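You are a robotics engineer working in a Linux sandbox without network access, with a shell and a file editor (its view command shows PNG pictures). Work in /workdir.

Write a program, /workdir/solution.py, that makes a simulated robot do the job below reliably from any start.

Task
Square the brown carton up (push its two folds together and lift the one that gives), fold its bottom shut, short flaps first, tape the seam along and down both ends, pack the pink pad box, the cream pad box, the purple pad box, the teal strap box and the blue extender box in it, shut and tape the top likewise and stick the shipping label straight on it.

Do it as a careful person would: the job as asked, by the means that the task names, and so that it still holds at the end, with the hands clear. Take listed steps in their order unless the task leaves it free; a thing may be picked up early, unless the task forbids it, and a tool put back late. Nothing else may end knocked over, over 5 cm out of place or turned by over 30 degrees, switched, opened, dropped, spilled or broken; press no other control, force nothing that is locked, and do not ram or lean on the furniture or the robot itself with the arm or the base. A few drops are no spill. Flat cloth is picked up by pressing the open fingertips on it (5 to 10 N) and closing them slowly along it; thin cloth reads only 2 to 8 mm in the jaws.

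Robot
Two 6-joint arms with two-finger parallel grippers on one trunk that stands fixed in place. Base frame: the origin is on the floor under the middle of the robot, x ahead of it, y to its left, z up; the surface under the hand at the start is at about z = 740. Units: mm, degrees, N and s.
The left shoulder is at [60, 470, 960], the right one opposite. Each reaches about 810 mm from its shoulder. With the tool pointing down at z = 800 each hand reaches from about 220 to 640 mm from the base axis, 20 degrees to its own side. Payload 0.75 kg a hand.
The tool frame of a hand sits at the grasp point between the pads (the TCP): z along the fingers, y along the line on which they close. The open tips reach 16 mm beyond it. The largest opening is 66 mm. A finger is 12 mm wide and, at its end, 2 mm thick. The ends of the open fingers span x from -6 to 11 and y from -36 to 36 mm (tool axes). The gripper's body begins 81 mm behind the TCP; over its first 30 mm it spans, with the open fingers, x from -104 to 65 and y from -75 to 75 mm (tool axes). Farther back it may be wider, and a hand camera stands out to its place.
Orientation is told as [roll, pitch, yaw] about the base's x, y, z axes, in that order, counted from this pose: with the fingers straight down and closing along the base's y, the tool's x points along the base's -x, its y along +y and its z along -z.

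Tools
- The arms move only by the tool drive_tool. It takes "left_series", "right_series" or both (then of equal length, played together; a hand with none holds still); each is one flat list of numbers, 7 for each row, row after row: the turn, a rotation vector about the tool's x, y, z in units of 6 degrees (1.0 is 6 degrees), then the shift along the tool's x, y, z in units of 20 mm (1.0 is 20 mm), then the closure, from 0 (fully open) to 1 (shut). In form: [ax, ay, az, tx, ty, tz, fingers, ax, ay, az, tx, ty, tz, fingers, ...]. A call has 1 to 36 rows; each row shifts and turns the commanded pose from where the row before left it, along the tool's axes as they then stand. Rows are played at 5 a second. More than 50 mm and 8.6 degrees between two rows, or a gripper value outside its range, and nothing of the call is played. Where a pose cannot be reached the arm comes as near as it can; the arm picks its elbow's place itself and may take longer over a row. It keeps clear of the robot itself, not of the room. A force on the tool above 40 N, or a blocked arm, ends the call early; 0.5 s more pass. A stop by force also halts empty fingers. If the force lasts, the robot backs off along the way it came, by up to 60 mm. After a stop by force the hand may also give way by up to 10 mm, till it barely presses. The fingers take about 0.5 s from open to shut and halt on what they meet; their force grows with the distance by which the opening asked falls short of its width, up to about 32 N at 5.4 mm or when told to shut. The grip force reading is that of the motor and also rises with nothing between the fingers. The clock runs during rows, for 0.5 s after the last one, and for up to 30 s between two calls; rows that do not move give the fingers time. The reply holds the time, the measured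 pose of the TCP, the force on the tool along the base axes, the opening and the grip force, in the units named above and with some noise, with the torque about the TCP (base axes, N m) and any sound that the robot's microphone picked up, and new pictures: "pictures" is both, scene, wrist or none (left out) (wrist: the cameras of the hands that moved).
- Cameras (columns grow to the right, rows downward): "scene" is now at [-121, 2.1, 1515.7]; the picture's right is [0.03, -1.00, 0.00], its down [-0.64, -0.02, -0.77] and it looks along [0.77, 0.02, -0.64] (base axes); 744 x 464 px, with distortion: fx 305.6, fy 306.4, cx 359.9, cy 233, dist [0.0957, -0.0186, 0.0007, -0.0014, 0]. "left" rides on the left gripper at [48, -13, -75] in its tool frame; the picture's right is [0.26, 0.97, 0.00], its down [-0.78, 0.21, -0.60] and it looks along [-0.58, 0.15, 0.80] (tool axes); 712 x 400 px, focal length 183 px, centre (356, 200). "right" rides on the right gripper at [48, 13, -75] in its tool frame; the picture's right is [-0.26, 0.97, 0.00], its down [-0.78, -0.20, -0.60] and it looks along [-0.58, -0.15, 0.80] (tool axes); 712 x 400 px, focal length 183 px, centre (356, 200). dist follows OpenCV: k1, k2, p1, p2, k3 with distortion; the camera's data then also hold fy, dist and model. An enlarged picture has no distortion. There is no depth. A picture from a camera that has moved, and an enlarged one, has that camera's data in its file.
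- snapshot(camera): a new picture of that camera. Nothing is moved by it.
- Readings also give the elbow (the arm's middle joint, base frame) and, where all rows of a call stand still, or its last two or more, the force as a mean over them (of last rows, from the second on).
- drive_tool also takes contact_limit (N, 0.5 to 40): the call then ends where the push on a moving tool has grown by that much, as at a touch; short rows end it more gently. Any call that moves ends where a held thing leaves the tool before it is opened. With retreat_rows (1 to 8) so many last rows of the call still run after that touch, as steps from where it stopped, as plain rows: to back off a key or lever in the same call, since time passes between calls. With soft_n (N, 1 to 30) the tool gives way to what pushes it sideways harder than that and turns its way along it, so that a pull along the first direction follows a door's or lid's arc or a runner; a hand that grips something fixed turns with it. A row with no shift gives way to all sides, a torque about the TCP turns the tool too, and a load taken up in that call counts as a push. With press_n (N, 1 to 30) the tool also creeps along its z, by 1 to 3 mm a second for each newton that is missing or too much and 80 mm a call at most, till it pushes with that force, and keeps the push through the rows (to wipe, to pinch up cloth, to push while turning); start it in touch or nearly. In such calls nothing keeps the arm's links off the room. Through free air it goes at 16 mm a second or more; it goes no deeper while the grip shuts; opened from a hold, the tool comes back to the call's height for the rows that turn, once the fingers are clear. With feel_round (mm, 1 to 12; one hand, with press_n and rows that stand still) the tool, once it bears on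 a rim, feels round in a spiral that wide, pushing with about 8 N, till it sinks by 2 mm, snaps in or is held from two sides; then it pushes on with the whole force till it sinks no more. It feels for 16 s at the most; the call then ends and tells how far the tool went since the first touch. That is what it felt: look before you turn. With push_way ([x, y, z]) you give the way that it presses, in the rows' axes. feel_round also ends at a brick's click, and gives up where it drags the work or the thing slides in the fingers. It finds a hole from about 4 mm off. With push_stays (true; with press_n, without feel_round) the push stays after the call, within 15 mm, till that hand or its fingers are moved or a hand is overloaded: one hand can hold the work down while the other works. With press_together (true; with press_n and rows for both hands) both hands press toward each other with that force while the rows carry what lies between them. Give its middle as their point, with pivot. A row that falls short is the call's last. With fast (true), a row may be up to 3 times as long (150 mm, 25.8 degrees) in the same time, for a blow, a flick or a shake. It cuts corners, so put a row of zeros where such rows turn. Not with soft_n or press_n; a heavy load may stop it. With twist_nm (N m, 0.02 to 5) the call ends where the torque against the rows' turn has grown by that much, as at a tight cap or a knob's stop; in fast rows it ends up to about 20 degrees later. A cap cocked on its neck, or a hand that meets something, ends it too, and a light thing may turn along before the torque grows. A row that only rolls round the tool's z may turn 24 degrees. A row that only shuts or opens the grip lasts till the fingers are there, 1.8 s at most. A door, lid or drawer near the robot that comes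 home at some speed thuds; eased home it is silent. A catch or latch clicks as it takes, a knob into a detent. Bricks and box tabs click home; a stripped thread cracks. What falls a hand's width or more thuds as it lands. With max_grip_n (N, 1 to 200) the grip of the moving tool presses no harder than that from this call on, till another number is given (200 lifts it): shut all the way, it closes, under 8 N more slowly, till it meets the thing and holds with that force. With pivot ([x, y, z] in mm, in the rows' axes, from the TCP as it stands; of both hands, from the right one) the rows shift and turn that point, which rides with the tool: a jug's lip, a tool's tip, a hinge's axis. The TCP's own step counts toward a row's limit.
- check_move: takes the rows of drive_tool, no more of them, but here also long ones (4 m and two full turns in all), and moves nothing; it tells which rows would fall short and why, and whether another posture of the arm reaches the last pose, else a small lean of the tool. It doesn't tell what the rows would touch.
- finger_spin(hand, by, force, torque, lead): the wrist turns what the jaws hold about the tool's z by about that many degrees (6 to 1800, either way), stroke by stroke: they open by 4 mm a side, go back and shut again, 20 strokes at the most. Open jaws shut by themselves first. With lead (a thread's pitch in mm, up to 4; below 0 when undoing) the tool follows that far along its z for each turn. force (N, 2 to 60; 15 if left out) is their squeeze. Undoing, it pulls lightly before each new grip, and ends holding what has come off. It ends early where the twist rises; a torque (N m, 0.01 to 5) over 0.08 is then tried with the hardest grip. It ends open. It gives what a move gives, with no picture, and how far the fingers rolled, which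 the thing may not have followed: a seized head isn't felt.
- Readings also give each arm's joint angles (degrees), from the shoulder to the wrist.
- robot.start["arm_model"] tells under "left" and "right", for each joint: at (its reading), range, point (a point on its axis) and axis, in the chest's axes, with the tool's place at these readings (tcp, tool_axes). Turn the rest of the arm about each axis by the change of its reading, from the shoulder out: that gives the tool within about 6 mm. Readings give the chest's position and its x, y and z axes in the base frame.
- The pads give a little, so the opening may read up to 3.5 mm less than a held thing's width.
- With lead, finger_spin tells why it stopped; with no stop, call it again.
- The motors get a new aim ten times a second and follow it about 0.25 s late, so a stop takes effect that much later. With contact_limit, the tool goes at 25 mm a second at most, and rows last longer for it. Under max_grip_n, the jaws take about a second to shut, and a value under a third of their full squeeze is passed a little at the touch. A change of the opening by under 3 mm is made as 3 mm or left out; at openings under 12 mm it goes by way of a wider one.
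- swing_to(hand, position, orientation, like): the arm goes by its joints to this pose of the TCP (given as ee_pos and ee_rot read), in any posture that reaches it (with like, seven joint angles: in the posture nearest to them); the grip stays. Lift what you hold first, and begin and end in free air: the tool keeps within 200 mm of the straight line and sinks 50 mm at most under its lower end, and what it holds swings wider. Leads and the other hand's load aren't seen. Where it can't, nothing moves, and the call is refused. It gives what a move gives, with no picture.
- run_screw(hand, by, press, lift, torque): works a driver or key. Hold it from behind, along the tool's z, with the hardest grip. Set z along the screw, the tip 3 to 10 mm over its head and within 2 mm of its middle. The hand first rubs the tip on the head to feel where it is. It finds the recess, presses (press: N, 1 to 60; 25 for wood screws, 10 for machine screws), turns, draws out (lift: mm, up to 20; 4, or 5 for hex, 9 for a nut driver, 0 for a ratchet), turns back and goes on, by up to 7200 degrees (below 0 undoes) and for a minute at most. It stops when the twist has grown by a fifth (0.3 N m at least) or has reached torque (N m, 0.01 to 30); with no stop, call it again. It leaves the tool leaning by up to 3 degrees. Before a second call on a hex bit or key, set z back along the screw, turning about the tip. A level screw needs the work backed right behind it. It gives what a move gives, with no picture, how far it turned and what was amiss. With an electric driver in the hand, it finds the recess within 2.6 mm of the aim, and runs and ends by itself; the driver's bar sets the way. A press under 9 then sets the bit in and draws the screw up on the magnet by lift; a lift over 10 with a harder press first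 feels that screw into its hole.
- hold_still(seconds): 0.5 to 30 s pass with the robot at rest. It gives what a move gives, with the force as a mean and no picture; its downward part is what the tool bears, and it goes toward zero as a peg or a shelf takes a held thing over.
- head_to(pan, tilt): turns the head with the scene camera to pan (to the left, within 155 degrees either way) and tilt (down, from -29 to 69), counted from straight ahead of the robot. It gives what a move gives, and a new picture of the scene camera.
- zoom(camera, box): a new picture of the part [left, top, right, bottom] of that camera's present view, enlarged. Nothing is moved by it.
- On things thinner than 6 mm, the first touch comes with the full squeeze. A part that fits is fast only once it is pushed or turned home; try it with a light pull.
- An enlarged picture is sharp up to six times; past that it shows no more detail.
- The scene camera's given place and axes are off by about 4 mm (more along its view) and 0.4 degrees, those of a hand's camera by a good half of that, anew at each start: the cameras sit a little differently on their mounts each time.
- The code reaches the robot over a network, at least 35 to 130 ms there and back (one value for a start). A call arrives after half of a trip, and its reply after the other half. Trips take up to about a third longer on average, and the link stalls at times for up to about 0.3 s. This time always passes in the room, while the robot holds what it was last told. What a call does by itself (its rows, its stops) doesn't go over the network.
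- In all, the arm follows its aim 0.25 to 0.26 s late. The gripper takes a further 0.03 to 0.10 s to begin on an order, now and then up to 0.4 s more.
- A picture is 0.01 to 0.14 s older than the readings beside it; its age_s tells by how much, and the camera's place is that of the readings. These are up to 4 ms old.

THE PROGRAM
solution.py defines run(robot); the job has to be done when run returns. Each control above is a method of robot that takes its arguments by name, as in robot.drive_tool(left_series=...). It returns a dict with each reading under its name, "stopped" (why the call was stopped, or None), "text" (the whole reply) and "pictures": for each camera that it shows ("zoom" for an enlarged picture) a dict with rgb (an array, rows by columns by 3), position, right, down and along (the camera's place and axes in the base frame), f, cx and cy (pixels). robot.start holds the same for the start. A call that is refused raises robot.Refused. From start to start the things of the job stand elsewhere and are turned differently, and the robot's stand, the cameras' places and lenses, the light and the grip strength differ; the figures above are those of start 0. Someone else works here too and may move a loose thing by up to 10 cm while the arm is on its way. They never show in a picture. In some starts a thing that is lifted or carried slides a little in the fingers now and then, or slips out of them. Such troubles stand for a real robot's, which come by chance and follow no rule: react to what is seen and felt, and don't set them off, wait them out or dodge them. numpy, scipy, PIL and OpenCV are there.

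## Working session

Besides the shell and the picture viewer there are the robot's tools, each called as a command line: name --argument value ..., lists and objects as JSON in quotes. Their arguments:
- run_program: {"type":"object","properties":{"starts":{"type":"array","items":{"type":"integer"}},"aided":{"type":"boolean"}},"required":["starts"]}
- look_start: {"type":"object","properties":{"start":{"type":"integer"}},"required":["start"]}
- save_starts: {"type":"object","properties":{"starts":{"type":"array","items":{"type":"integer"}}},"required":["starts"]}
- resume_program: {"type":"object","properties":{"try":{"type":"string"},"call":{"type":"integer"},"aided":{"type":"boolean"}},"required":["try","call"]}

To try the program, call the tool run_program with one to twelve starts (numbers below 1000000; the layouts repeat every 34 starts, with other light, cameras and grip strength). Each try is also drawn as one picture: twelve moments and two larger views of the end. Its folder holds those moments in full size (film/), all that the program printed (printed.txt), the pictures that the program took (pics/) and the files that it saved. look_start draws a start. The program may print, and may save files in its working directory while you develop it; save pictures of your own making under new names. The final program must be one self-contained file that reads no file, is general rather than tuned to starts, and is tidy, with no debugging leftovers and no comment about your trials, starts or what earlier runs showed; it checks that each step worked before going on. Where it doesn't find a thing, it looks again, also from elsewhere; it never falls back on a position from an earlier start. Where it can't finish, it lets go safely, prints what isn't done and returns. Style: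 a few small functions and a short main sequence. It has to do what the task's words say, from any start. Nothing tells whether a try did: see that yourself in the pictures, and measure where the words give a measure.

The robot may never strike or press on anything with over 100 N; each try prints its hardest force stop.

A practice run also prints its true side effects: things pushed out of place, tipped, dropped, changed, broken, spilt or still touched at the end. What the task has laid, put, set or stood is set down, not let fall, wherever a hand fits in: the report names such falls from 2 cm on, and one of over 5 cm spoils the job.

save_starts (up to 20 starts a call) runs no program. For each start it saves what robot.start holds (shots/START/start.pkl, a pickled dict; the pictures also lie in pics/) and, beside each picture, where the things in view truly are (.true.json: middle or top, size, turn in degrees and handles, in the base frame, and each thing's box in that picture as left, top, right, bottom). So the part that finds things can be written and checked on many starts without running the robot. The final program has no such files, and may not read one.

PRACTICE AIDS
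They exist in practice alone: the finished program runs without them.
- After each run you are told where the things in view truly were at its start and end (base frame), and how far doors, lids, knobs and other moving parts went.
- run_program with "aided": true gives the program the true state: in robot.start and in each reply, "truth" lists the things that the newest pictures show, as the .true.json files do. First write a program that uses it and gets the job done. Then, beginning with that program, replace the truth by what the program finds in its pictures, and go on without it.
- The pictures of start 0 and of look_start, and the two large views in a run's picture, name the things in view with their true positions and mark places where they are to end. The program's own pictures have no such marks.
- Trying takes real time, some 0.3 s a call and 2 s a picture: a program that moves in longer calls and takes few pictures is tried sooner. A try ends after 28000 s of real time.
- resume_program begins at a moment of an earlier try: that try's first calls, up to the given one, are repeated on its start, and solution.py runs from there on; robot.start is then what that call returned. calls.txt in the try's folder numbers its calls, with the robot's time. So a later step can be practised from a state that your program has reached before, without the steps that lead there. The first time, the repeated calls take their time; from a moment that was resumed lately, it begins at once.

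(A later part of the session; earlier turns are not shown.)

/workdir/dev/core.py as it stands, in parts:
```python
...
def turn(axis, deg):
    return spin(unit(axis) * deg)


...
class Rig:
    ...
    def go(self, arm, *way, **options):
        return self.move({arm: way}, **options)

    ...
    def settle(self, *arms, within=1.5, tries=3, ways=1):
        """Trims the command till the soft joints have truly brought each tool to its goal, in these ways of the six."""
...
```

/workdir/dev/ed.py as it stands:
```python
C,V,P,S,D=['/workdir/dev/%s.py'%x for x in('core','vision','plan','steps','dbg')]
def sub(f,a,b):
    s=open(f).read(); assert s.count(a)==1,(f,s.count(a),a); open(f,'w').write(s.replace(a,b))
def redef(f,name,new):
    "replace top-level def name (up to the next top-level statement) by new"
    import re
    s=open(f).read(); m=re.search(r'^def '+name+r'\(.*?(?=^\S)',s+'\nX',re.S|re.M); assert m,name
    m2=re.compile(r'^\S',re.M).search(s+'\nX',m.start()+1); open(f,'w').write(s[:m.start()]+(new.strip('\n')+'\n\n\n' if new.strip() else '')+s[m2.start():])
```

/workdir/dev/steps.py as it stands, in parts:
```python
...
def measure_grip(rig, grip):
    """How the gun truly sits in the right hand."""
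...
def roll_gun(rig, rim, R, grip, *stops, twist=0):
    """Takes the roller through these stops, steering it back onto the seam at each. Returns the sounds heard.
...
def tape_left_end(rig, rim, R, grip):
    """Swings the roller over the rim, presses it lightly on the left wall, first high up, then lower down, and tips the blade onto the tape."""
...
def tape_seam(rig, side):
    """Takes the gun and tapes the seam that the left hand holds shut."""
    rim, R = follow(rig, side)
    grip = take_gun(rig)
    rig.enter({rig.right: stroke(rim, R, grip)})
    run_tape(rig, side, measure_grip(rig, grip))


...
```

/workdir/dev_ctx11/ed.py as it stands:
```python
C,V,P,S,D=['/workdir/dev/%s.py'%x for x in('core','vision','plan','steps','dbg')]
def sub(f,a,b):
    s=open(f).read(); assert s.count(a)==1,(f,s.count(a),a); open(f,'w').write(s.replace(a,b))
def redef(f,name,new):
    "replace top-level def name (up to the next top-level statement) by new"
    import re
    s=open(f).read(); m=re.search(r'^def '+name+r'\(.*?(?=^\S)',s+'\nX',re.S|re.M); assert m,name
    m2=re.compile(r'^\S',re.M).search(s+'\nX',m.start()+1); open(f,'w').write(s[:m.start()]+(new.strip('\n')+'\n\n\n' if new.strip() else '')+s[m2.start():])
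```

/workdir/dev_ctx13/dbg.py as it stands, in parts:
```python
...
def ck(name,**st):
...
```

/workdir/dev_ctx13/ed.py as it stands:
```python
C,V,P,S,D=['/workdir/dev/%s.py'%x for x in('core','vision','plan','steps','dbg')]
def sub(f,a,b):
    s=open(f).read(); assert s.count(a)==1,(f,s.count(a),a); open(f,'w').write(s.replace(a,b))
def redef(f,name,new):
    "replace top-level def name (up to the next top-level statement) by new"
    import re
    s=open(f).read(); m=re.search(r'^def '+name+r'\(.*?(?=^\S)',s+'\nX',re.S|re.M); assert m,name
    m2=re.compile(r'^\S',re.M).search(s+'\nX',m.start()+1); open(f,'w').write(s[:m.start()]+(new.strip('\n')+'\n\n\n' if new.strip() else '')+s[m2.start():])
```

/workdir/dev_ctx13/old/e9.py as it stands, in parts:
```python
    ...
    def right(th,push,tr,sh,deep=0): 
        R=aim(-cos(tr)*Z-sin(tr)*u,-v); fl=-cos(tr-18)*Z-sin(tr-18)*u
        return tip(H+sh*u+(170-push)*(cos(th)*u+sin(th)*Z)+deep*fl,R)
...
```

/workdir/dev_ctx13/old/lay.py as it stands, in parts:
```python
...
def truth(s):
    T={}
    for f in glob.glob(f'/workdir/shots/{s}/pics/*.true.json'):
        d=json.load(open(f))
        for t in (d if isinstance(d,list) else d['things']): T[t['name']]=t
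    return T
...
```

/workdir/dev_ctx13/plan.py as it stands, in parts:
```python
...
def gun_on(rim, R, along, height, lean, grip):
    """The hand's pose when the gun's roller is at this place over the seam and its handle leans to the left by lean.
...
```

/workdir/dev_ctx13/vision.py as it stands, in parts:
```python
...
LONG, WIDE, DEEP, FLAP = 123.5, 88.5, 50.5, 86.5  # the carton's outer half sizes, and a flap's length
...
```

```bash
cd /workdir && cat dev/plan.py; cat dev/dbg.py; cat dev/build.py
```

```text
# ---------------------------------------------------------------- poses of the hands

HAND = np.vstack([block((-6, 8), (-36, 36), (16,)), block((-15, 15), (-44, 44), (-20,)), block((-30, 30), (-58, 58), (-55,)),
                  block((-35, 35), (-75, -38, 0, 38, 75), (-81, -105)), block((65,), (-27, 0, 27), (-63, -92)),
                  block((-104,), (-23, 23), (-100, -138)), block((-35, 35), (-35, 35), (-150, -200))])  # its corners, fingers open
TIPPED = 14.0
HOLD = 16.0  # the newtons with which the left hand keeps the carton in place
SLIDE = 95.0  # how far the carton is taken away from the goods while its walls rise
CREEP = vec(-9, -7, -4.5)  # how the carton gives way while its flaps are folded
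SLOTS = {"pink": (62, 7), "cream": (0, 4), "purple": (-62, 7), "teal": (31, 45), "blue": (-31, 45)}  # along the carton, and above the table
GUN_GRIP = vec(-76, -27, -2), aim(vec(sin(34), 0, -cos(34)), Y)  # the hand, from the middle of the tape gun's roll
GUN_HUNG = GUN_GRIP[0], turn(Y, -6) @ GUN_GRIP[1]  # the same, once the gun has sagged in the jaws


def tip(p, R, *closure):
    """The pose that puts the fingertips at p."""
    return (p - 16 * R[:, 2], R, *closure)


def raised(pose, by):
    return (pose[0] + by * Z, *pose[1:])


def on_flat(hand, flat, up):
    """Shut fingertips on this hand's part of the flat carton, leaning toward their shoulder as far as their reach needs."""
    middle, R = frame(flat, TABLE + up)
    p = middle + R @ (vec(-115, -85, 11) if hand == "left" else vec(110, 0, 13.5))
    out = (p - SHOULDER[hand]) * vec(1, 1, 0)
    lean = np.interp(norm(out), [480, 680], [0, 33])
    return tip(p + 8 * sin(lean) * Z, turn(Z, heading(out)) @ aim(vec(sin(lean), 0, -cos(lean)), Y), SHUT)


def behind_fold(flat, angle, slide=0.0, up=0.0):
    """The left fingertips behind the carton's left fold, leaning away from the wall that rises there and toward their shoulder."""
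    (middle, R), tilt = frame(flat), np.interp(angle, [64, 90], [22, 50])
    axes = turn(Z, np.clip(-70 - flat[2], 0, 25)) @ aim(vec(sin(tilt), 0, -cos(tilt)), Y)
    return tip(middle + R @ vec(slide - 220, -10, up), R @ axes, SHUT)


def at_fold(flat, angle, press, slide=0.0):
    """The right fingertips pressed on the carton's right fold, which has risen by angle."""
    (middle, R), share = frame(flat), np.interp(angle, [50, 90], [0, 1])
    tilt = 12 - 37 * share
    p = vec(33 + slide, -10, -1) + (170 - press) * vec(cos(angle), 0, sin(angle)) - 8 * share * vec(sin(tilt - 18), 0, cos(tilt - 18))
    return tip(middle + R @ p, R @ aim(vec(-sin(tilt), 0, -cos(tilt)), -Y), SHUT)


def clasp(hand, middle, R, swing, gap):
    """Open fingertips on this hand's end wall. R's x runs to the right end; swing leans the hand from straight down toward R's y."""
    inward = R[:, 0] * (1 if hand == "left" else -1)
    along = R @ vec(0, sin(swing), -cos(swing))
    z, x = sin(83) * inward + cos(83) * along, sin(83) * along - cos(83) * inward
    return tip(middle - (LONG + 2 + gap) * inward, aim(z, np.cross(z, x)), opening(44))


def own_end(hand, R):
    """The carton's axes as this hand sees them, with x running inward from its end."""
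    return R if hand == "left" else R @ turn(Z, 180)


def short_flap(hand, rim, R, angle):
    """Shut fingertips that have pushed this hand's short flap in by that angle."""
    R, lean = own_end(hand, R), np.interp(angle, [0, 90, 130], [45, 40, 30])
    touch = vec(3.5 - LONG, 0, -4) + turn(Y, angle) @ vec(-6, 0, 55)
    return tip(rim + R @ touch, R @ aim(vec(sin(lean), 0, -cos(lean)), Y), SHUT)


def long_flap(hand, rim, R, angle, inset, height, *closure):
    """Fingertips on both faces of a long flap (the left hand's is the near one) that is turned in by angle."""
    R, flap = own_end(hand, R), turn(X, -angle)
    p = vec(inset - LONG, 3.5 - WIDE, 0) + flap @ vec(0, -1.75, height)
    return tip(rim + R @ p, R @ flap @ aim(vec(1, 0, -1), Y), *closure)


def far_flap(rim, R, angle, press=0.0):
    """The right hand's shut fingertips on the middle of the far flap, which they have pushed in by angle."""
    touch = vec(0, WIDE - 3.5, -press) + turn(X, angle) @ vec(0, 8, 58)
    share = np.interp(angle, [40, 90], [0, 1])
    return tip(rim + R @ touch, R @ turn(X, -10 * share) @ turn(Y, 40 - 12 * share) @ aim(-Z, -Y), SHUT)


def near_flap(rim, R, angle, inset=62.0):
    """The left hand's open fingers, nearly level. One has pushed the near flap in by angle; at 90 they span the seam."""
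    touch = vec(inset - LONG, 36.5 - WIDE, 8) + turn(X, -angle) @ vec(0, -3.5, 52)
    return tip(rim + R @ touch, R @ turn(Z, 22) @ aim(vec(cos(24), 0, -sin(24)), Y), OPEN)


def beyond_seam(rim, R):
    """The left hand's fingertips on the far flap, clear of the tape gun's way."""
    return tip(rim + R @ vec(-98, 70, 8), R @ turn(Z, -27) @ aim(vec(cos(19), 0, -sin(19)), Y), opening(18))


def on_gun(place, grip=GUN_GRIP):
    """The hand on the handle of the tape gun that lies at this place."""
    middle, R = frame(place, TABLE + GUN_LEVEL)
    return middle + R @ grip[0], R @ grip[1]


def gun_on(rim, R, along, height, lean, grip):
    """The hand's pose when the gun's roller is at this place over the seam and its handle leans to the left by lean.

    A handle that leans far is also tipped toward the robot, which keeps the hand within easy reach.
    """
    axes = R @ turn(X, np.interp(lean, [25, 46], [0, TIPPED])) @ turn(Y, -lean) @ np.column_stack([-Z, X, -Y])
    return rim + R @ vec(along, 0, height) + axes @ (grip[0] - ROLLER), axes @ grip[1]


def stroke(rim, R, grip):
    """The corners of the hand's way when it tapes."""
    stops = (LONG + 30, 40, 20), (LONG + 25, -28, 9), (LONG - 4, 22, 14), (-100, 12, 12), (-LONG - 24, 2, 47), (-LONG, -28, 52)
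    poses = [gun_on(rim, R, *at, grip) for at in stops]
    return [*poses[:2], gun_on(rim, R, LONG, -28, 9, (grip[0], grip[1] @ turn(Z, 20))), *poses[2:]]


def on_box(name, place, foot, lean=20, tilt=0):
    """Fingertips on the long sides of a box that stands so high off the table. They point along its heading by lean."""
    top, R = frame(place, TABLE + foot + GOODS[name][2])
    return tip(top + R @ vec(8, 0, -16), R @ turn(X, tilt) @ aim(vec(sin(lean), 0, -cos(lean)), Y))


def in_slot(name, carton_place, up=0.0):
    """The right hand with a box so far over its place in the carton, leaning so as to keep clear of the flaps."""
    along, foot = SLOTS[name]
    place = carton_place + turn(Z, carton_place[2]) @ vec(along, np.interp(up, [20, 80], [12, 18]), 90)
    return on_box(name, place, foot + up + abs(along) / 12, 20, -along / 5)


def on_label(place, level, along, up, tilt, gap=0.0):
    """Fingers above and below the near end of a label, pointing along it and down by tilt. The lower tip is at along and up."""
    middle, R = frame(place, level)
    axes = R @ aim(vec(cos(tilt), 0, -sin(tilt)), Z)
    return tip(middle + R @ vec(along, 0, up) + gap / 2 * axes[:, 1], axes, opening(gap))


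def on_top(place, along, up):
    """The right hand's open fingertips side by side on the label that lies at this place on the carton."""
    middle, R = frame(place, TABLE + UNDER["top"] + 2 * DEEP + 3.5)
    return tip(middle + R @ vec(along, 0, up), R @ aim(-Z, -Y), opening(46))


# ---------------------------------------------------------------- choosing places

STAND = 182.0  # the x at which the robot's own base plate ends
BULK = {"stand": [block((0, STAND + 10), (-700, 700), (40, 103))], "goods board": cuboid(*BOARD),
        "label": [block((-57, 80), (-70, 70), (0, 75))],
        "tape gun": [block((-54, 54), (-22, 22), (0, 58)), block((-38, 38), (-38, 38), (0, 58)), block((-22, 22), (-54, 54), (0, 58)),
                     block((-190, -40), (-38, -16), (0, 46)), block((40, 117), (-73, -25), (0, 58))],
        **{name: cuboid(*size, 8) for name, size in GOODS.items()}}


def room(points, bulks):
    """The least distance from some points to some blocks, each given with its place."""
    least = np.inf
    for solids, place in bulks:
        origin, R = frame(place)
        local = (points - origin) @ R
        for solid in solids:
            outside = np.maximum(solid.min(0) - local, local - solid.max(0))
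            least = min(least, (np.linalg.norm(np.maximum(outside, 0), axis=1) + np.minimum(outside.max(1), 0)).min())
    return least


def in_the_way(rig, *but):
    return [(BULK[name], place) for name, place in {**rig.places, "stand": vec(0, 0, 0)}.items() if name in BULK and name not in but]


def corners_of(*poses, fingers=66):
    hand = HAND - (HAND[:, 2:] > -60) * np.sign(HAND) * vec(0, 33 - fingers / 2, 0)
    return np.vstack([hand @ pose[1].T + pose[0] for pose in poses])


def footprint(place, half_length, half_width):
    xs, ys = np.linspace(-half_length, half_length, 13), np.linspace(-half_width, half_width, 9)
    return placed([np.vstack([block(xs, ys[[0, -1]], (4,)), block(xs[[0, -1]], ys, (4,))])], *place)[0]


def best(candidates, margins, enough=np.inf):
    """The candidate whose least margin is the greatest, or the first one with enough of it."""
    found = -np.inf, None
    for candidate in candidates:
        least = np.inf
        for margin in margins(candidate):
            least = min(least, margin)
            if least <= found[0]:
                break
        else:
            found = least, candidate
            if least >= enough:
                break
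    note(f"  best {found[0]:.0f} {found[1]}")
    return found[1]


def squaring_place(rig, flat):
    """The nearest place from which both hands get at the flat carton's folds, with the left arm stiff against the push."""
    def margins(place):
        lefts, right = [behind_fold(place, 0), behind_fold(place, 76, SLIDE, 10), behind_fold(place, 90, SLIDE, 10)], at_fold(place, 2, -13)
        yield 52 - heading(lefts[0][0] - SHOULDER["left"]) + place[2]
        yield comfort("left", lefts) * 0.7
        yield footprint(place, 140, DEEP)[:, 0].min() - rig.edge + 8
        yield footprint(place, 206, 137)[:, 0].min() - STAND
        yield room(corners_of(*lefts, fingers=0), in_the_way(rig)) + 3
        yield room(corners_of(right, fingers=0), in_the_way(rig))
        yield room(footprint(place, 206, 137), in_the_way(rig)) + 3
        yield room(footprint((flat + place) / 2, 206, 137), in_the_way(rig)) + 10

    turns = np.arange(0, max(1, -78 - flat[2]), 7)
    shifts = sorted(block(range(-60, 61, 10), range(-100, 21, 20), turns), key=lambda shift: norm(shift * vec(1, 1, 2)))
    return best([flat + turn(Z, flat[2]) @ shift for shift in shifts], margins, 8)


def gun_margins(place, height, gun):
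    """How far the carton is from the tape gun, and from the hand that takes it."""
    yield room(footprint(place, LONG, WIDE), [(BULK["tape gun"], gun)]) / 2
    yield room(corners_of(on_gun(gun), fingers=45), [(cuboid(2 * LONG, 2 * WIDE, height), place)]) / 2


def taping_margins(rig, place, height):
    """How well the hands can hold and tape a carton of this height, and fetch the gun past it."""
    rim, R = frame(place, TABLE + height)
    yield (footprint(place, LONG, WIDE)[:, 0].min() - rig.edge + 50) / 2
    yield comfort("right", stroke(rim, R, GUN_HUNG))
    yield inverse("right", *stroke(rim, R, GUN_HUNG)[-2])[2] - 35
    yield comfort("left", [beyond_seam(rim, R)])
    yield from gun_margins(place, height, rig.places["tape gun"])


def closing_margins(rig, place, height):
    """How well both hands can fold the flaps of a carton of this height, and then tape them."""
    rim, R = frame(place, TABLE + height)
    yield room(footprint(place, LONG, WIDE) + 40 * Z, in_the_way(rig)) / 2
    yield room(footprint(place, LONG, WIDE), in_the_way(rig)) / 2
    yield from taping_margins(rig, place + CREEP, height)
    for hand in HANDS:
        last = [near_flap(rim, R, 0), near_flap(rim, R, 90)] if hand == "left" else [far_flap(rim, R, 25), far_flap(rim, R, 90)]
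        yield comfort(hand, last + [short_flap(hand, rim, R, 105), long_flap(hand, rim, R, 0, 40, 100), long_flap(hand, rim, R, 50, 40, 0)])


def clasp_margins(rig, place, before, after):
    """How well both hands get at the end walls, and turn with them, between two holds: each across the carton and above the table."""
    middle, R = frame(place)
    for hand in HANDS:
        poses = [clasp(hand, middle + R @ vec(0, across, height + up), R, swing, gap)
                 for (across, height), swing, gap, up in ((before, 90, 25, 0), (after, 0, -8, 0), (after, 0, 8, 0), (after, 0, 20, 35))]
        yield room(corners_of(*poses), in_the_way(rig))
        yield max(ease(hand, poses, flipped) for flipped in (False, True)) + 5


def work_place(margins):
    """The best place for closing the carton."""
    rough = best(block(range(320, 461, 20), range(-80, -281, -20), range(-54, -91, -6)), margins)
    return best(rough + block((0, -10, 10), (0, -10, 10), (0, -2, 2)), margins)


def bottom_up_place(rig):
    def margins(place):
        yield from closing_margins(rig, place, 2 * DEEP + FLAP)
        yield from clasp_margins(rig, place, (55, DEEP + FLAP), (55, DEEP + FLAP))
        yield from clasp_margins(rig, place + CREEP, (-50, DEEP + FLAP + 15), (55, DEEP + FLAP))

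    return work_place(margins)


def upright_place(rig):
    def margins(place):
        yield from closing_margins(rig, place, 2 * DEEP + 3.5)
        yield from gun_margins(place + CREEP, 2 * DEEP + 7, rig.gun_home)
        yield comfort("right", [in_slot(name, place, up) for name in ("pink", "purple") for up in (0, 215)])
        yield from clasp_margins(rig, place, (-34, WIDE + 55), (55, DEEP + 37))

    return work_place(margins)


def grasp_margins(rig, hand, name, place, lean):
    """How well a hand gets at a box that stands at this place."""
    pose = on_box(name, place, foot_at(rig, place), lean)
    yield room(corners_of(pose), in_the_way(rig, name, "goods board") + [(carton(3.5, FLAP), rig.places["carton"])]) + 5
    yield comfort(hand, [pose, raised(pose, 70)])


def grasp_choice(rig, hand, name, leans):
    """A box's place, headed away from the end that suits a hand best, the lean for it and how well that does."""
    margins = lambda choice: grasp_margins(rig, hand, name, *choice)
    choice = best([(rig.places[name] + end * Z, lean) for lean in leans for end in (0, 180)], margins, 10)
    return (*choice, min(margins(choice)))


def relay_place(rig, name, lean):
    """Where the left hand can set a box down for the right one: on the table or well on the board."""
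    others = in_the_way(rig, name, "goods board") + [(carton(3.5, FLAP), rig.places["carton"])]

    def margins(place):
        rim = footprint(place, *np.divide(GOODS[name][:2], 2))
        yield place[0] - rig.edge - 25
        yield room(footprint(place, GOODS[name][0] / 2, 40) + 20 * Z, others)
        yield board_margin(rig, place) - 25 if foot_at(rig, place) else room(rim, [(BULK["goods board"], rig.places["goods board"])]) + 8
        yield from grasp_margins(rig, "right", name, place, 20)
        yield from grasp_margins(rig, "left", name, place, lean)

    return best(sorted(block(range(260, 521, 15), range(-120, 121, 15), range(-60, 61, 20)), key=lambda place: norm(place - vec(310, 20, 20))), margins, 20)


def board_margin(rig, place):
    """How far a place lies inside the goods board."""
    middle, R = frame(rig.places["goods board"])
    return (np.divide(BOARD[:2], 2) - np.abs((frame(place)[0] - middle) @ R)[:2]).min()


def foot_at(rig, place):
    return BOARD[2] * (board_margin(rig, place) > 0)


def label_tilt(rig):
    """The flattest tilt at which the right hand gets at the label past the carton."""
    def margins(tilt):
        poses = [on_label(rig.places["label"], TABLE + LABEL_LEVEL, along, -6, tilt, 36) for along in (-68, -43)]
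        yield room(corners_of(*poses, fingers=36), in_the_way(rig, "label") + [(carton(3.5, 3.5), rig.places["carton"])])
        yield comfort("right", poses)

    return best(range(25, 70, 5), margins, 12)


import json, time, pickle, traceback, os
np.set_printoptions(precision=1,suppress=True,linewidth=200)
G=None
def note(*a):
    with open('log.txt','a') as f: print(f"[{G.n if G else 0}]",*a,file=f)
class DRig(Rig):
    def __init__(s,robot):
        s.n=0; s.truth={}; s.seen=[]; s.reply=robot.start; s.took(robot.start); super().__init__(robot)
    def took(s,r):
        if 'truth' in r: s.seen=[t['name'] for t in r['truth']]
        for t in r.get('truth',[]): s.truth[t['name']]=t
    def call(s,name,**kw):
        s.n+=1
        try: r=super().call(name,**kw)
        except Failed as e:
            s.n-=1; note('REFUSED',name,str(e)[:300]); raise
        s.took(r)
        if 'left_ee_pos' in r:
            s.reply=r
            if name in('drive_tool','hold_still','swing_to') and not r['stopped']:
                with open('kp.txt','a') as f:
                    for h,a in s.arms.items():
                        if h+'_series' in kw or kw.get('hand')==h: print(h,name,*np.round(np.r_[inverse(h,*a.told,a.flipped),inverse(h,*a.read,a.flipped),a.force,r[h+'_torque']],3).tolist(),file=f)
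            extra=[l[:260] for l in r['text'].split('\n') if not l.startswith(('clock','left_','right_','chest','head pan','stops so far','left joints','right joints'))]
            if extra and name!='head_to': note('  !',name,extra)
        return r
    def show(s,tag,*arms):
        note(f"{tag}",*[f"{a.hand[0].upper()} p{a.pose[0]} e{a.pose[0]-a.goal[0]} er{rotvec(a.pose[1]@a.goal[1].T)} F{a.force.round()} w{a.width}" for a in arms or s.arms.values()])
    def peek(s,P,half=250):
        return s.zoom([P+half*d for d in (Y,-Y)],margin=0)
def state(g):
    T=g.truth; c=T.get('brown carton',{})
    return ' '.join(map(str,['C' if 'brown carton' in g.seen else 'C(old)',c.get('centre'),c.get('yaw'),'tilt',c.get('tilt'),*[f"{n[13:].replace(' flap','').replace('bottom','b').replace('top','t').replace(' ','.')}={T[n]['now']:.0f}" for n in sorted(g.seen) if 'now' in T[n] and (abs(T[n]['now'])>3 or 'wall' in n)]]))
def thing(g,key):
    return ' '.join(('' if n in g.seen else 'OLD ')+f"{t['centre']} yaw {t.get('yaw')} tilt {t.get('tilt')}" for n,t in g.truth.items() if key in n)
def savepic(name,rgb): cv2.imwrite(name,np.ascontiguousarray(rgb[:,:,::-1]))
def ck(name,**st):
    g=G
    while os.path.exists(f'ck_{name}.pkl'): name+='+'
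    d={k:v for k,v in g.__dict__.items() if k not in('robot','arms','left','right','scene','reply')}
    d['reply']={k:v for k,v in g.reply.items() if k!='pictures'}
    d['_arms']={h:dict(a.__dict__) for h,a in g.arms.items()}
    d['_scene']={k:v for k,v in g.scene.__dict__.items() if k not in('rgb','colour')}; d['_shape']=g.scene.rgb.shape
    pickle.dump((d,st),open(f'ck_{name}.pkl','wb')); open(f'ck_{name}.txt','w').write(f"{g.n} {g.reply['clock']}")
    note(f"CK {name} t={g.reply['clock']}",state(g))
def restore(robot):
    import base64,zlib
    d,st=pickle.loads(zlib.decompress(base64.b64decode(CK[min(CK,key=lambda t:abs(t-robot.start["clock"]))])))
    g=DRig.__new__(DRig); DRig.__init__(g,robot); arms=g.arms; g.__dict__.update(d)
    for h in HANDS: arms[h].__dict__.update(d['_arms'][h])
    g.scene=View.__new__(View); g.scene.__dict__.update(d['_scene']); g.scene.rgb=np.zeros(d['_shape'],np.uint8)
    return g,st
def run(robot):
    global G
    G,st=restore(robot) if CK else (DRig(robot),{})
    env=globals(); env.update(st); env.update(g=G,rig=G,robot=robot)
    try: exec(CODE,env)
    except Exception as e:
        note('EXC',traceback.format_exc()[-900:]); print('EXC',repr(e)[:200]); G.show('at exc'); note(state(G))
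        try: G.snap('scene')
        except Exception: pass

def R_yaw(R,yaw): return heading(R[:,0])+wrap(yaw-heading(R[:,0]),180)
def gunlog(g,rim=None,R=None,grip=None):
    if 'red tape gun' not in g.truth: return f'w {g.right.width} F {norm(g.right.force):.0f} miss {g.right.miss[:3]@R if rim is not None else 0}'
    A=g.right; T=g.truth['red tape gun']; O,ax=held_gun(A,grip or GUN_GRIP)
    c,h=np.array(T['centre']),np.array(T['handles'][0]); d=unit(c-h); n=unit(np.cross(d,ax[:,1])); a=turn(n,-10.6)@d; b=np.cross(n,a)
    s=f"pivot {np.degrees(np.arcsin(a@ax[:,2])):.1f} O-err {ax.T@(c+37*a+8.5*b-O)} w {A.width} {'' if 'red tape gun' in g.seen else 'OLD'}"
    if rim is None: return s
    C=g.truth['brown carton']; RT=turn(Z,R_yaw(R,C['yaw'])); cc=np.array(C['centre'],float)
    rimT=cc+RT[:,1]*86.75*np.sign((rim-cc)@RT[:,1]); rimT[2]=rim[2]
    lean=np.degrees(np.arctan2(a@R[:,0],-a[2])); tilt=np.degrees(np.arcsin(a@R[:,1]))
    return f"w {A.width} l {lean:.0f} t {tilt:.0f} m {(A.miss[:3]@R).round()} true {(RT.T@(c+141*a-51.5*b-rimT)).round()} mine {(R.T@(O+ax@ROLLER-rim)).round()} F {norm(A.force):.0f}"
def away(g,rim,R,grip):
    p,Q=gun_on(rim,R,-LONG-45,-30,40,grip); g.go(g.right,(p,Q),gun_on(rim,R,-LONG-45,70,30,grip),gun_on(rim,R,LONG,110,10,grip),step=15)
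def inspect(g,rim,R):
    g.shift(g.left,70*Z); w=rim+R@vec(-LONG,0,-25); p=w+R@vec(-120,0,70)
    g.swing(g.left,p,aim(w-p,R[:,1])@turn(Y,20),(False,True)); v=g.snap('left')
    g.zoom([w+R@vec(0,a,b) for a in(-90,90) for b in(-60,50)],v)


def job(g,first=0,last=99):
    names=[(a[0] if a else f.__name__) for f,*a in JOB]
    first=names.index(first) if isinstance(first,str) else first; last=names.index(last) if isinstance(last,str) else last
    for name,step in list(zip(names,JOB))[first:last+1]:
        attempt(g,*step); ck(name)
        if name in('blue','press_label'): g.peek(frame(g.places['carton'])[0]+100*Z,190)
    note('JOB END')
def inspect_r(g,rim,R):
    w=rim+R@vec(LONG,0,-25); p=w+R@vec(90,-30,130)
    g.swing(g.right,p,aim(w-p,-R[:,1])@turn(Y,20),(False,True)); v=g.snap('right')
    g.zoom([w+R@vec(0,a,b) for a in(-90,90) for b in(-60,50)],v)
"""build.py 'stage code' [rundir ckname]...   (stage code is python run with g; ck('name') saves a checkpoint)"""
import sys,base64,zlib,os,glob
s=''.join(open(f'/workdir/dev/{p}.py').read() for p in ('core','vision','plan','steps','dbg'))
code=sys.argv[1]
if code.endswith('.py'): code=open('/workdir/dev/'+code).read()
s+='\nCODE='+repr(code)+'\nCK={}\n'
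for run,name in zip(sys.argv[2::2],sys.argv[3::2]):
    d=sorted(glob.glob(f'/workdir/runs/{run}*'))[0]; n,t=open(f'{d}/ck_{name}.txt').read().split()
    s+=f'CK[{t}]="'+base64.b64encode(zlib.compress(open(f'{d}/ck_{name}.pkl','rb').read())).decode()+'"\n'
    print('resume',os.path.basename(d),'at',n,t)
open('/workdir/solution.py','w').write(s); compile(s,'s','exec'); compile(code,'c','exec')
```

```bash
cd /workdir && cat dev/le.sh dev/l2.sh dev/tp.sh; ls runs | tail -14; for s in 49 55; do echo == $s; dev/le.sh 094_start$s | cut -c1-170 | tail -32; done
```

```text
#!/bin/bash
# le.sh RUN: the left end of each taping
for d in runs/$1*; do echo == $d; sed -n '/roll \[-108/,/snap\|FAILED\|CK \|warm/p' $d/log.txt | grep  "roll \|!\|FAILED\|grip\|guess" | sed 's/\.0\b//g; s/  */ /g; s/\[ /[/g; s/\. / /g; s/\.\]/]/g; s/! drive_tool//' | cut -c1-120; done
#!/bin/bash
# l2.sh NNN [from] [exclude] [width]: compact log
for d in $([ -d /workdir/runs/$1 ] && echo /workdir/runs/$1 || ls -d /workdir/runs/$1*); do echo "== $(basename $d)"; sed -n "/${2:-CK cal}/,\$p" $d/log.txt | grep -v "${3:-xxxx}\|^ \|^$\|Traceback\|run_path\|\] EXC" | sed 's/np.float64//; s/(the readings are.*//; s/ er\[[^]]*\]//g; s/\.0\b//g; s/  */ /g; s/\[ /[/g' | awk '/ press [0-9]/{sub(/.*press/,""); printf "%s", $0; f=1; next} {if(f)print ""; f=0; print}' | cut -c1-${4:-230}; done
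#!/bin/bash
# tp.sh RUN: one line per taping pass
for d in runs/$1*; do echo -n "$(basename $d)"; grep "CK held\|heard\|warm\|FAILED tape\|FAILED close\|roll \[-134\|roll \[105" $d/log.txt | sed "s/.*roll \[-134.*/|/; s/.*roll \[105.*/|/; s/.*heard: \([a-z, ]*\).*/\1/; s/^\(\[[0-9]*\]\) CK held_\([a-z_+]*\).*/@\1\2:/; s/.*warm \([a-z]\)[a-z]* \['\([0-9.]*\)'.*/ \1=\2/; s/.*FAILED \([a-z_]*\) \(.\{14\}\).*/ F(\2)/; s/rip,* */r/g; s/snap/S/g" | tr -d '\n' | sed 's/@/\n   /g' | head -${2:-4}; echo; done
092_start21
093_start21
094_start35
094_start36
094_start37
094_start41
094_start44
094_start49
094_start50
094_start55
094_start62
094_start65
094_start66
094_start67
== 49
[1212] roll [-112 -22 53] w 22.6 l 47 t 6 m [2 1 -1] true [-142 -11 -37] mine [-118 1 -24] F 14
[1213] roll [-108 -28 54] w 22.8 l 48 t 5 m [3 1 -2] true [-140 -13 -44] mine [-116 0 -30] F 13
[1214] roll [-120 -34 48] w 22.8 l 43 t 5 m [0 -1 6] true [-145 -17 -52] mine [-118 -3 -39] F 22
[1215] roll [-120 -34 42] w 22.8 l 38 t 4 m [0 -1 6] true [-143 -15 -48] mine [-118 -0 -39] F 21
[1216] roll [-120 -34 34] w 22.8 l 29 t 1 m [1 0 5] true [-148 -14 -46] mine [-120 -0 -39] F 20
[1217]  ['heard: snap']
[1344] roll [-108 -2 12] w 22.2 l 12 t 1 m [-1 1 -17] true [-116 -1 12] mine [-105 -1 15] F 13
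[1345] roll [-134 14 25] w 21.9 l 21 t -5 m [1 2 2] true [-156 -20 7] mine [-136 -3 11] F 17
[1346] roll [-144 2 46] w 21.9 l 42 t 6 m [-0 1 4] true [-164 -15 -14] mine [-146 -1 -3] F 19
[1348] grip [-1.4 -0.1 -0.9 -2.6 1 -1.7] 0.50 pivot -0.1 O-err [-2.1 -5.1 5.2] w 21.9 
[1349] roll [-142 -2 47] w 21.9 l 47 t 9 m [0 -1 2] true [-152 -2 -6] mine [-143 -0 -4] F 4
[1350] roll [-126 -4 49] w 22 l 48 t 9 m [1 -1 2] true [-140 -1 -11] mine [-129 2 -7] F 12
[1351] roll [-122 -4 50] w 22.2 l 48 t 8 m [1 -0 1] true [-140 -2 -12] mine [-126 2 -6] F 8
[1352] roll [-118 -4 51] w 22.3 l 48 t 8 m [3 1 -0] true [-141 -5 -14] mine [-125 1 -7] F 16
[1353] roll [-114 -4 53] w 22.8 l 48 t 7 m [3 0 -0] true [-140 -6 -18] mine [-122 -0 -7] F 15
[1354] roll [-142 -2 47] w 22.7 l 44 t 7 m [0 -1 8] true [-159 0 -18] mine [-140 -2 -9] F 12
[1355] roll [-122 -4 50] w 22.7 l 47 t 6 m [-1 -1 5] true [-140 1 -20] mine [-121 -0 -9] F 7
[1356] roll [-116 -4 52] w 23 l 47 t 7 m [0 0 1] true [-141 2 -20] mine [-119 1 -6] F 5
[1357] roll [-142 -2 47] w 22.9 l 43 t 7 m [1 1 7] true [-163 -21 -21] mine [-140 -2 -8] F 13
[1358] roll [-122 -4 50] w 22.9 l 46 t 6 m [-1 -1 4] true [-143 -20 -20] mine [-122 1 -8] F 5
[1359] roll [-116 -4 52] w 23 l 47 t 6 m [1 -0 1] true [-141 -18 -21] mine [-119 3 -6] F 4
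[1360] roll [-142 -2 47] w 23 l 43 t 6 m [-0 1 6] true [-162 -13 -20] mine [-140 -3 -8] F 12
[1361] roll [-120 -4 51] w 23 l 46 t 5 m [0 -0 1] true [-144 -12 -20] mine [-122 -0 -6] F 3
[1362] roll [-122 -18 51] w 23 l 46 t 6 m [-0 -0 1] true [-144 -10 -33] mine [-121 1 -19] F 3
[1363] roll [-120 -26 51] w 23 l 46 t 6 m [-0 -1 2] true [-144 -10 -43] mine [-121 1 -28] F 2
[1364] roll [-116 -28 52] w 23 l 46 t 6 m [1 0 2] true [-141 -10 -46] mine [-119 1 -32] F 9
[1365] roll [-112 -22 53] w 23.2 l 46 t 5 m [2 1 3] true [-141 -12 -44] mine [-117 0 -28] F 12
[1366] roll [-108 -28 54] w 23.4 l 46 t 5 m [3 0 -0] true [-142 -12 -49] mine [-116 1 -31] F 13
[1367] roll [-120 -34 48] w 23.4 l 42 t 4 m [1 -1 7] true [-147 -17 -58] mine [-118 -3 -40] F 23
[1368] roll [-120 -34 42] w 23.4 l 37 t 4 m [-0 -0 6] true [-145 -17 -53] mine [-117 -1 -39] F 22
[1369] roll [-120 -34 34] w 23.4 l 28 t -0 m [1 1 5] true [-149 -17 -48] mine [-119 -1 -39] F 22
[1370]  ['heard: snap']
== 55
[1382] roll [-120 -4 51] w 22.6 l 47 t 5 m [-2 -0 1] true [-140 -9 -19] mine [-119 1 -6] F 5
[1383] roll [-122 -18 51] w 22.6 l 47 t 5 m [-2 -0 0] true [-140 -10 -31] mine [-119 0 -18] F 3
[1384] roll [-120 -26 51] w 22.6 l 47 t 5 m [-2 0 1] true [-140 -9 -41] mine [-119 0 -28] F 5
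[1385] roll [-116 -28 52] w 23.1 l 46 t 5 m [-1 1 1] true [-141 -11 -46] mine [-117 -1 -30] F 10
[1386] roll [-112 -22 53] w 23.1 l 46 t 4 m [1 0 2] true [-142 -12 -44] mine [-116 1 -26] F 9
[1387] roll [-108 -28 54] w 23.2 l 46 t 4 m [3 0 -2] true [-142 -13 -48] mine [-115 1 -29] F 6
[1388] roll [-120 -34 48] w 23.2 l 42 t 3 m [-0 -1 6] true [-145 -17 -56] mine [-116 -2 -38] F 20
[1389]  ['heard: snap']
[1522] roll [-108 -2 12] w 21.9 l 12 t -1 m [-0 1 -16] true [-117 -5 12] mine [-106 -1 14] F 13
[1523] roll [-134 14 25] w 21.9 l 22 t -3 m [-1 2 4] true [-151 -13 8] mine [-134 -3 9] F 19
[1524] roll [-144 2 46] w 21.9 l 44 t 7 m [-1 2 4] true [-160 -11 -11] mine [-145 -2 -4] F 18
[1526] grip [0.6 0.7 -0.9 -1.3 -0.6 -1 ] 0.50 pivot 1.2 O-err [1.6 -1.2 6.9] w 21.9 
[1527] roll [-142 -2 47] w 21.9 l 47 t 8 m [-1 -3 0] true [-152 1 -7] mine [-141 2 -3] F 2
[1528] roll [-126 -4 49] w 22.1 l 49 t 8 m [1 -1 3] true [-139 1 -11] mine [-128 2 -8] F 22
[1529] roll [-122 -4 50] w 22.2 l 48 t 8 m [0 -0 1] true [-140 -1 -12] mine [-126 2 -7] F 13
[1530] roll [-118 -4 51] w 22.3 l 48 t 8 m [2 0 -1] true [-139 -2 -13] mine [-124 1 -5] F 14
[1531] roll [-114 -4 53] w 22.3 l 48 t 7 m [4 0 -2] true [-140 -3 -14] mine [-123 1 -5] F 14
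[1532] roll [-142 -2 47] w 22.3 l 45 t 7 m [1 -0 6] true [-159 3 -17] mine [-140 -4 -8] F 12
[1533] roll [-122 -4 50] w 22.3 l 48 t 7 m [0 -0 1] true [-140 6 -14] mine [-124 0 -5] F 3
[1534] roll [-116 -4 52] w 22.5 l 48 t 7 m [2 0 -1] true [-140 7 -16] mine [-122 2 -5] F 6
[1535] roll [-142 -2 47] w 22.6 l 45 t 6 m [1 -0 5] true [-159 -18 -17] mine [-140 -2 -6] F 12
[1536] roll [-122 -4 50] w 22.6 l 47 t 7 m [0 -0 3] true [-142 -16 -18] mine [-122 -0 -7] F 7
[1537] roll [-116 -4 52] w 22.6 l 48 t 7 m [2 1 -1] true [-140 -13 -16] mine [-121 2 -5] F 5
[1538] roll [-142 -2 47] w 22.6 l 44 t 7 m [-0 -1 5] true [-159 -6 -17] mine [-140 -1 -6] F 12
[1539] roll [-120 -4 51] w 22.6 l 47 t 6 m [1 1 -0] true [-142 -7 -15] mine [-122 -1 -4] F 3
[1540] roll [-122 -18 51] w 22.6 l 47 t 6 m [0 -1 -1] true [-141 -5 -28] mine [-122 2 -17] F 3
[1541] roll [-120 -26 51] w 22.6 l 47 t 6 m [-0 -1 -1] true [-141 -6 -38] mine [-121 1 -26] F 4
[1542] roll [-116 -28 52] w 22.6 l 48 t 7 m [2 1 -2] true [-140 -6 -39] mine [-121 1 -28] F 6
[1543] roll [-112 -22 53] w 22.8 l 47 t 6 m [2 2 1] true [-140 -7 -39] mine [-119 0 -26] F 13
[1544] roll [-108 -28 54] w 23.1 l 47 t 5 m [4 1 -2] true [-141 -7 -45] mine [-117 0 -30] F 5
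[1545] roll [-120 -34 48] w 23.1 l 43 t 5 m [1 -1 6] true [-145 -11 -55] mine [-119 -2 -39] F 21
[1546]  ['heard: snap']
```

```bash
cd /workdir; grep -n "twist" dev_ctx12/steps.py dev_ctx11/steps.py | cut -c1-200 | head -20; ls runs/094_start49 | tr '\n' ' '; grep -h -B6 -m1 "heard: rip" runs/094_start49/log.txt | cut -c1-130
```

```text
dev_ctx11/steps.py:463:    along, across, twist, droop = values
dev_ctx11/steps.py:467:    return moved([stiff, limp], p + R @ vec(across, 0, 35 + along), R @ turn(Y, twist))
calls.txt ck_blue.pkl ck_blue.txt ck_bottom.pkl ck_bottom.txt ck_calibrate.pkl ck_calibrate.txt ck_cream.pkl ck_cream.txt ck_held_bottom.pkl ck_held_bottom.txt ck_held_top++++.pkl ck_held_top++++.txt ck_held_top+++.pkl ck_held_top+++.txt ck_held_top++.pkl ck_held_top++.txt ck_held_top+.pkl ck_held_top+.txt ck_held_top.pkl ck_held_top.txt ck_lay_on_side.pkl ck_lay_on_side.txt ck_pink.pkl ck_pink.txt ck_purple.pkl ck_purple.txt ck_square_up.pkl ck_square_up.txt ck_stand_upright.pkl ck_stand_upright.txt ck_survey.pkl ck_survey.txt ck_teal.pkl ck_teal.txt ck_turn_bottom_up.pkl ck_turn_bottom_up.txt film film.png kp.txt log.txt pics printed.txt solution.py [222]   follow [ 350.9 -231.3  -80.1] 0.47 
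[223]   roll [148. -28.   9.] w 21.9 l 8 t -1 m [0. 0. 4.] true [139.   1. -34.] mine [147.  -1. -32.] F 13
[226]   roll [124. -28.   9.] w 22.1 l 12 t -0 m [-4.  1. -2.] true [130.   3. -29.] mine [135.  -1. -26.] F 17
[227]   roll [124. -28.   9.] w 22.7 l 12 t -1 m [-3. -0. -3.] true [129.   3. -28.] mine [126.   2. -25.] F 15
[228]   roll [124. -28.   9.] w 23.3 l 12 t -0 m [-3. -0. -2.] true [131.   6. -30.] mine [119.   3. -26.] F 17
[229]   roll [124. -28.   9.] w 23.6 l 13 t 1 m [-3.  0. -2.] true [131.   9. -31.] mine [111.   4. -25.] F 16
[230]   ! drive_tool ['heard: rip']grep: dev_ctx12/steps.py: No such file or directory
```

```bash
cd /workdir && grep "CK held" runs/094_start49/log.txt runs/094_start55/log.txt runs/094_start36/log.txt runs/094_start65/log.txt| cut -c1-90; grep -n "def tape_left_end" -A18 dev_ctx12/*.py | grep -i twist; ls dev_ctx12 | head -3; cat dev/e33.py
```

```text
runs/094_start49/log.txt:[201] CK held_bottom t=289.1 C [263.0, -247.0, 876.0] -82.0 tilt 
runs/094_start49/log.txt:[680] CK held_top t=974.9 C [442.0, -236.0, 792.0] -76.0 tilt 90 
runs/094_start49/log.txt:[827] CK held_top+ t=1159.8 C [442.0, -235.0, 792.0] -76.0 tilt 9
runs/094_start49/log.txt:[976] CK held_top++ t=1347.0 C [442.0, -235.0, 792.0] -76.0 tilt 
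runs/094_start49/log.txt:[1128] CK held_top+++ t=1537.6 C [442.0, -235.0, 792.0] -76.0 til
runs/094_start49/log.txt:[1277] CK held_top++++ t=1724.8 C [441.0, -235.0, 792.0] -76.0 ti
runs/094_start55/log.txt:[181] CK held_bottom t=269.1 C [281.0, -235.0, 876.0] -78.0 tilt 
runs/094_start55/log.txt:[339] CK held_bottom+ t=469.8 C [285.0, -234.0, 876.0] -78.0 tilt
runs/094_start55/log.txt:[825] CK held_top t=1184.5 C [433.0, -252.0, 792.0] -75.0 tilt 90
runs/094_start55/log.txt:[980] CK held_top+ t=1386.2 C [433.0, -252.0, 792.0] -75.0 tilt 9
runs/094_start55/log.txt:[1138] CK held_top++ t=1592.4 C [433.0, -252.0, 792.0] -75.0 tilt
runs/094_start55/log.txt:[1301] CK held_top+++ t=1803.9 C [433.0, -252.0, 792.0] -75.0 til
runs/094_start55/log.txt:[1455] CK held_top++++ t=2004.9 C [433.0, -251.0, 792.0] -75.0 ti
runs/094_start36/log.txt:[271] CK held_bottom t=393.9 C [263.0, -244.0, 876.0] -82.0 tilt 
runs/094_start36/log.txt:[421] CK held_bottom+ t=589.9 C [266.0, -243.0, 876.0] -82.0 tilt
runs/094_start36/log.txt:[564] CK held_bottom++ t=776.8 C [266.0, -243.0, 876.0] -82.0 til
runs/094_start36/log.txt:[711] CK held_bottom+++ t=971.5 C [266.0, -243.0, 876.0] -82.0 ti
runs/094_start36/log.txt:[857] CK held_bottom++++ t=1162.1 C [266.0, -243.0, 876.0] -82.0 
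runs/094_start65/log.txt:[190] CK held_bottom t=289.9 C [310.0, -194.0, 876.0] -71.0 tilt 
runs/094_start65/log.txt:[349] CK held_bottom+ t=504.2 C [313.0, -193.0, 876.0] -71.0 tilt
runs/094_start65/log.txt:[491] CK held_bottom++ t=694.2 C [313.0, -192.0, 876.0] -71.0 til
runs/094_start65/log.txt:[555] CK held_bottom+++ t=772.3 C [313.0, -192.0, 876.0] -71.0 ti
runs/094_start65/log.txt:[619] CK held_bottom++++ t=850.4 C [313.0, -192.0, 876.0] -71.0 t
tape_seam(g,'bottom'); ck('taped')
g.bear(g.left,0); park(g,'left'); note(state(g))
ls: cannot access 'dev_ctx12': No such file or directory
```

```bash
cd /workdir && cat > /tmp/p1.py <<'EOF'
exec(open('dev/ed.py').read())
redef(S,'tape_left_end','''def tape_left_end(rig, rim, R, grip):
    """Swings the roller over the rim, presses it on the left wall, first high up, then lower down, and tips the blade onto the tape."""
    ck("left", rim=rim, R=R, grip=grip)
    rig.right.trim = np.zeros(6)
    roll_gun(rig, rim, R, grip, (-LONG - 10, 14, 25), (-LONG - 20, 2, 46))
    with suppress(Failed):
        rig.settle(rig.right, within=3)
    grip = grip[0], turn(Y, 3) @ grip[1]
    with suppress(Failed):
        grip = measure_grip(rig, grip)
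    roll = partial(roll_gun, rig, rim + 4 * R[:, 1], R, grip)
    roll((-LONG - 18, -2, 47))
    twist = next((twist for twist in range(0, -22, -2) if "rip" in roll((-LONG, -4, 51), twist=twist)), -8)
    any("rip" in roll((-LONG, height, 51), twist=twist - more) for more, height in ((0, -18), (1, -26), (3, -28), (5, -22), (8, -28)))
    any("snap" in roll((4 - LONG, -34, lean)) for lean in (48, 42, 34, 26, 18))
    rig.go(rig.right, *(gun_on(rim, R, *at, grip) for at in ((-LONG - 35, -30, 36), (-LONG - 35, 70, 30), (LONG + 45, 110, 20))), step=15)
''')
EOF
python3 /tmp/p1.py; cat > dev/e40.py <<'EOF'
side='top' if g.truth['brown carton']['centre'][2]<830 else 'bottom'
tape_seam(g,side); ck('taped')
EOF
python3 dev/build.py e40.py 094_start49 held_top 094_start55 held_top 094_start36 held_bottom 094_start65 held_bottom
```

```text
resume 094_start49 at 680 974.9
resume 094_start55 at 825 1184.5
resume 094_start36 at 271 393.9
resume 094_start65 at 190 289.9
```

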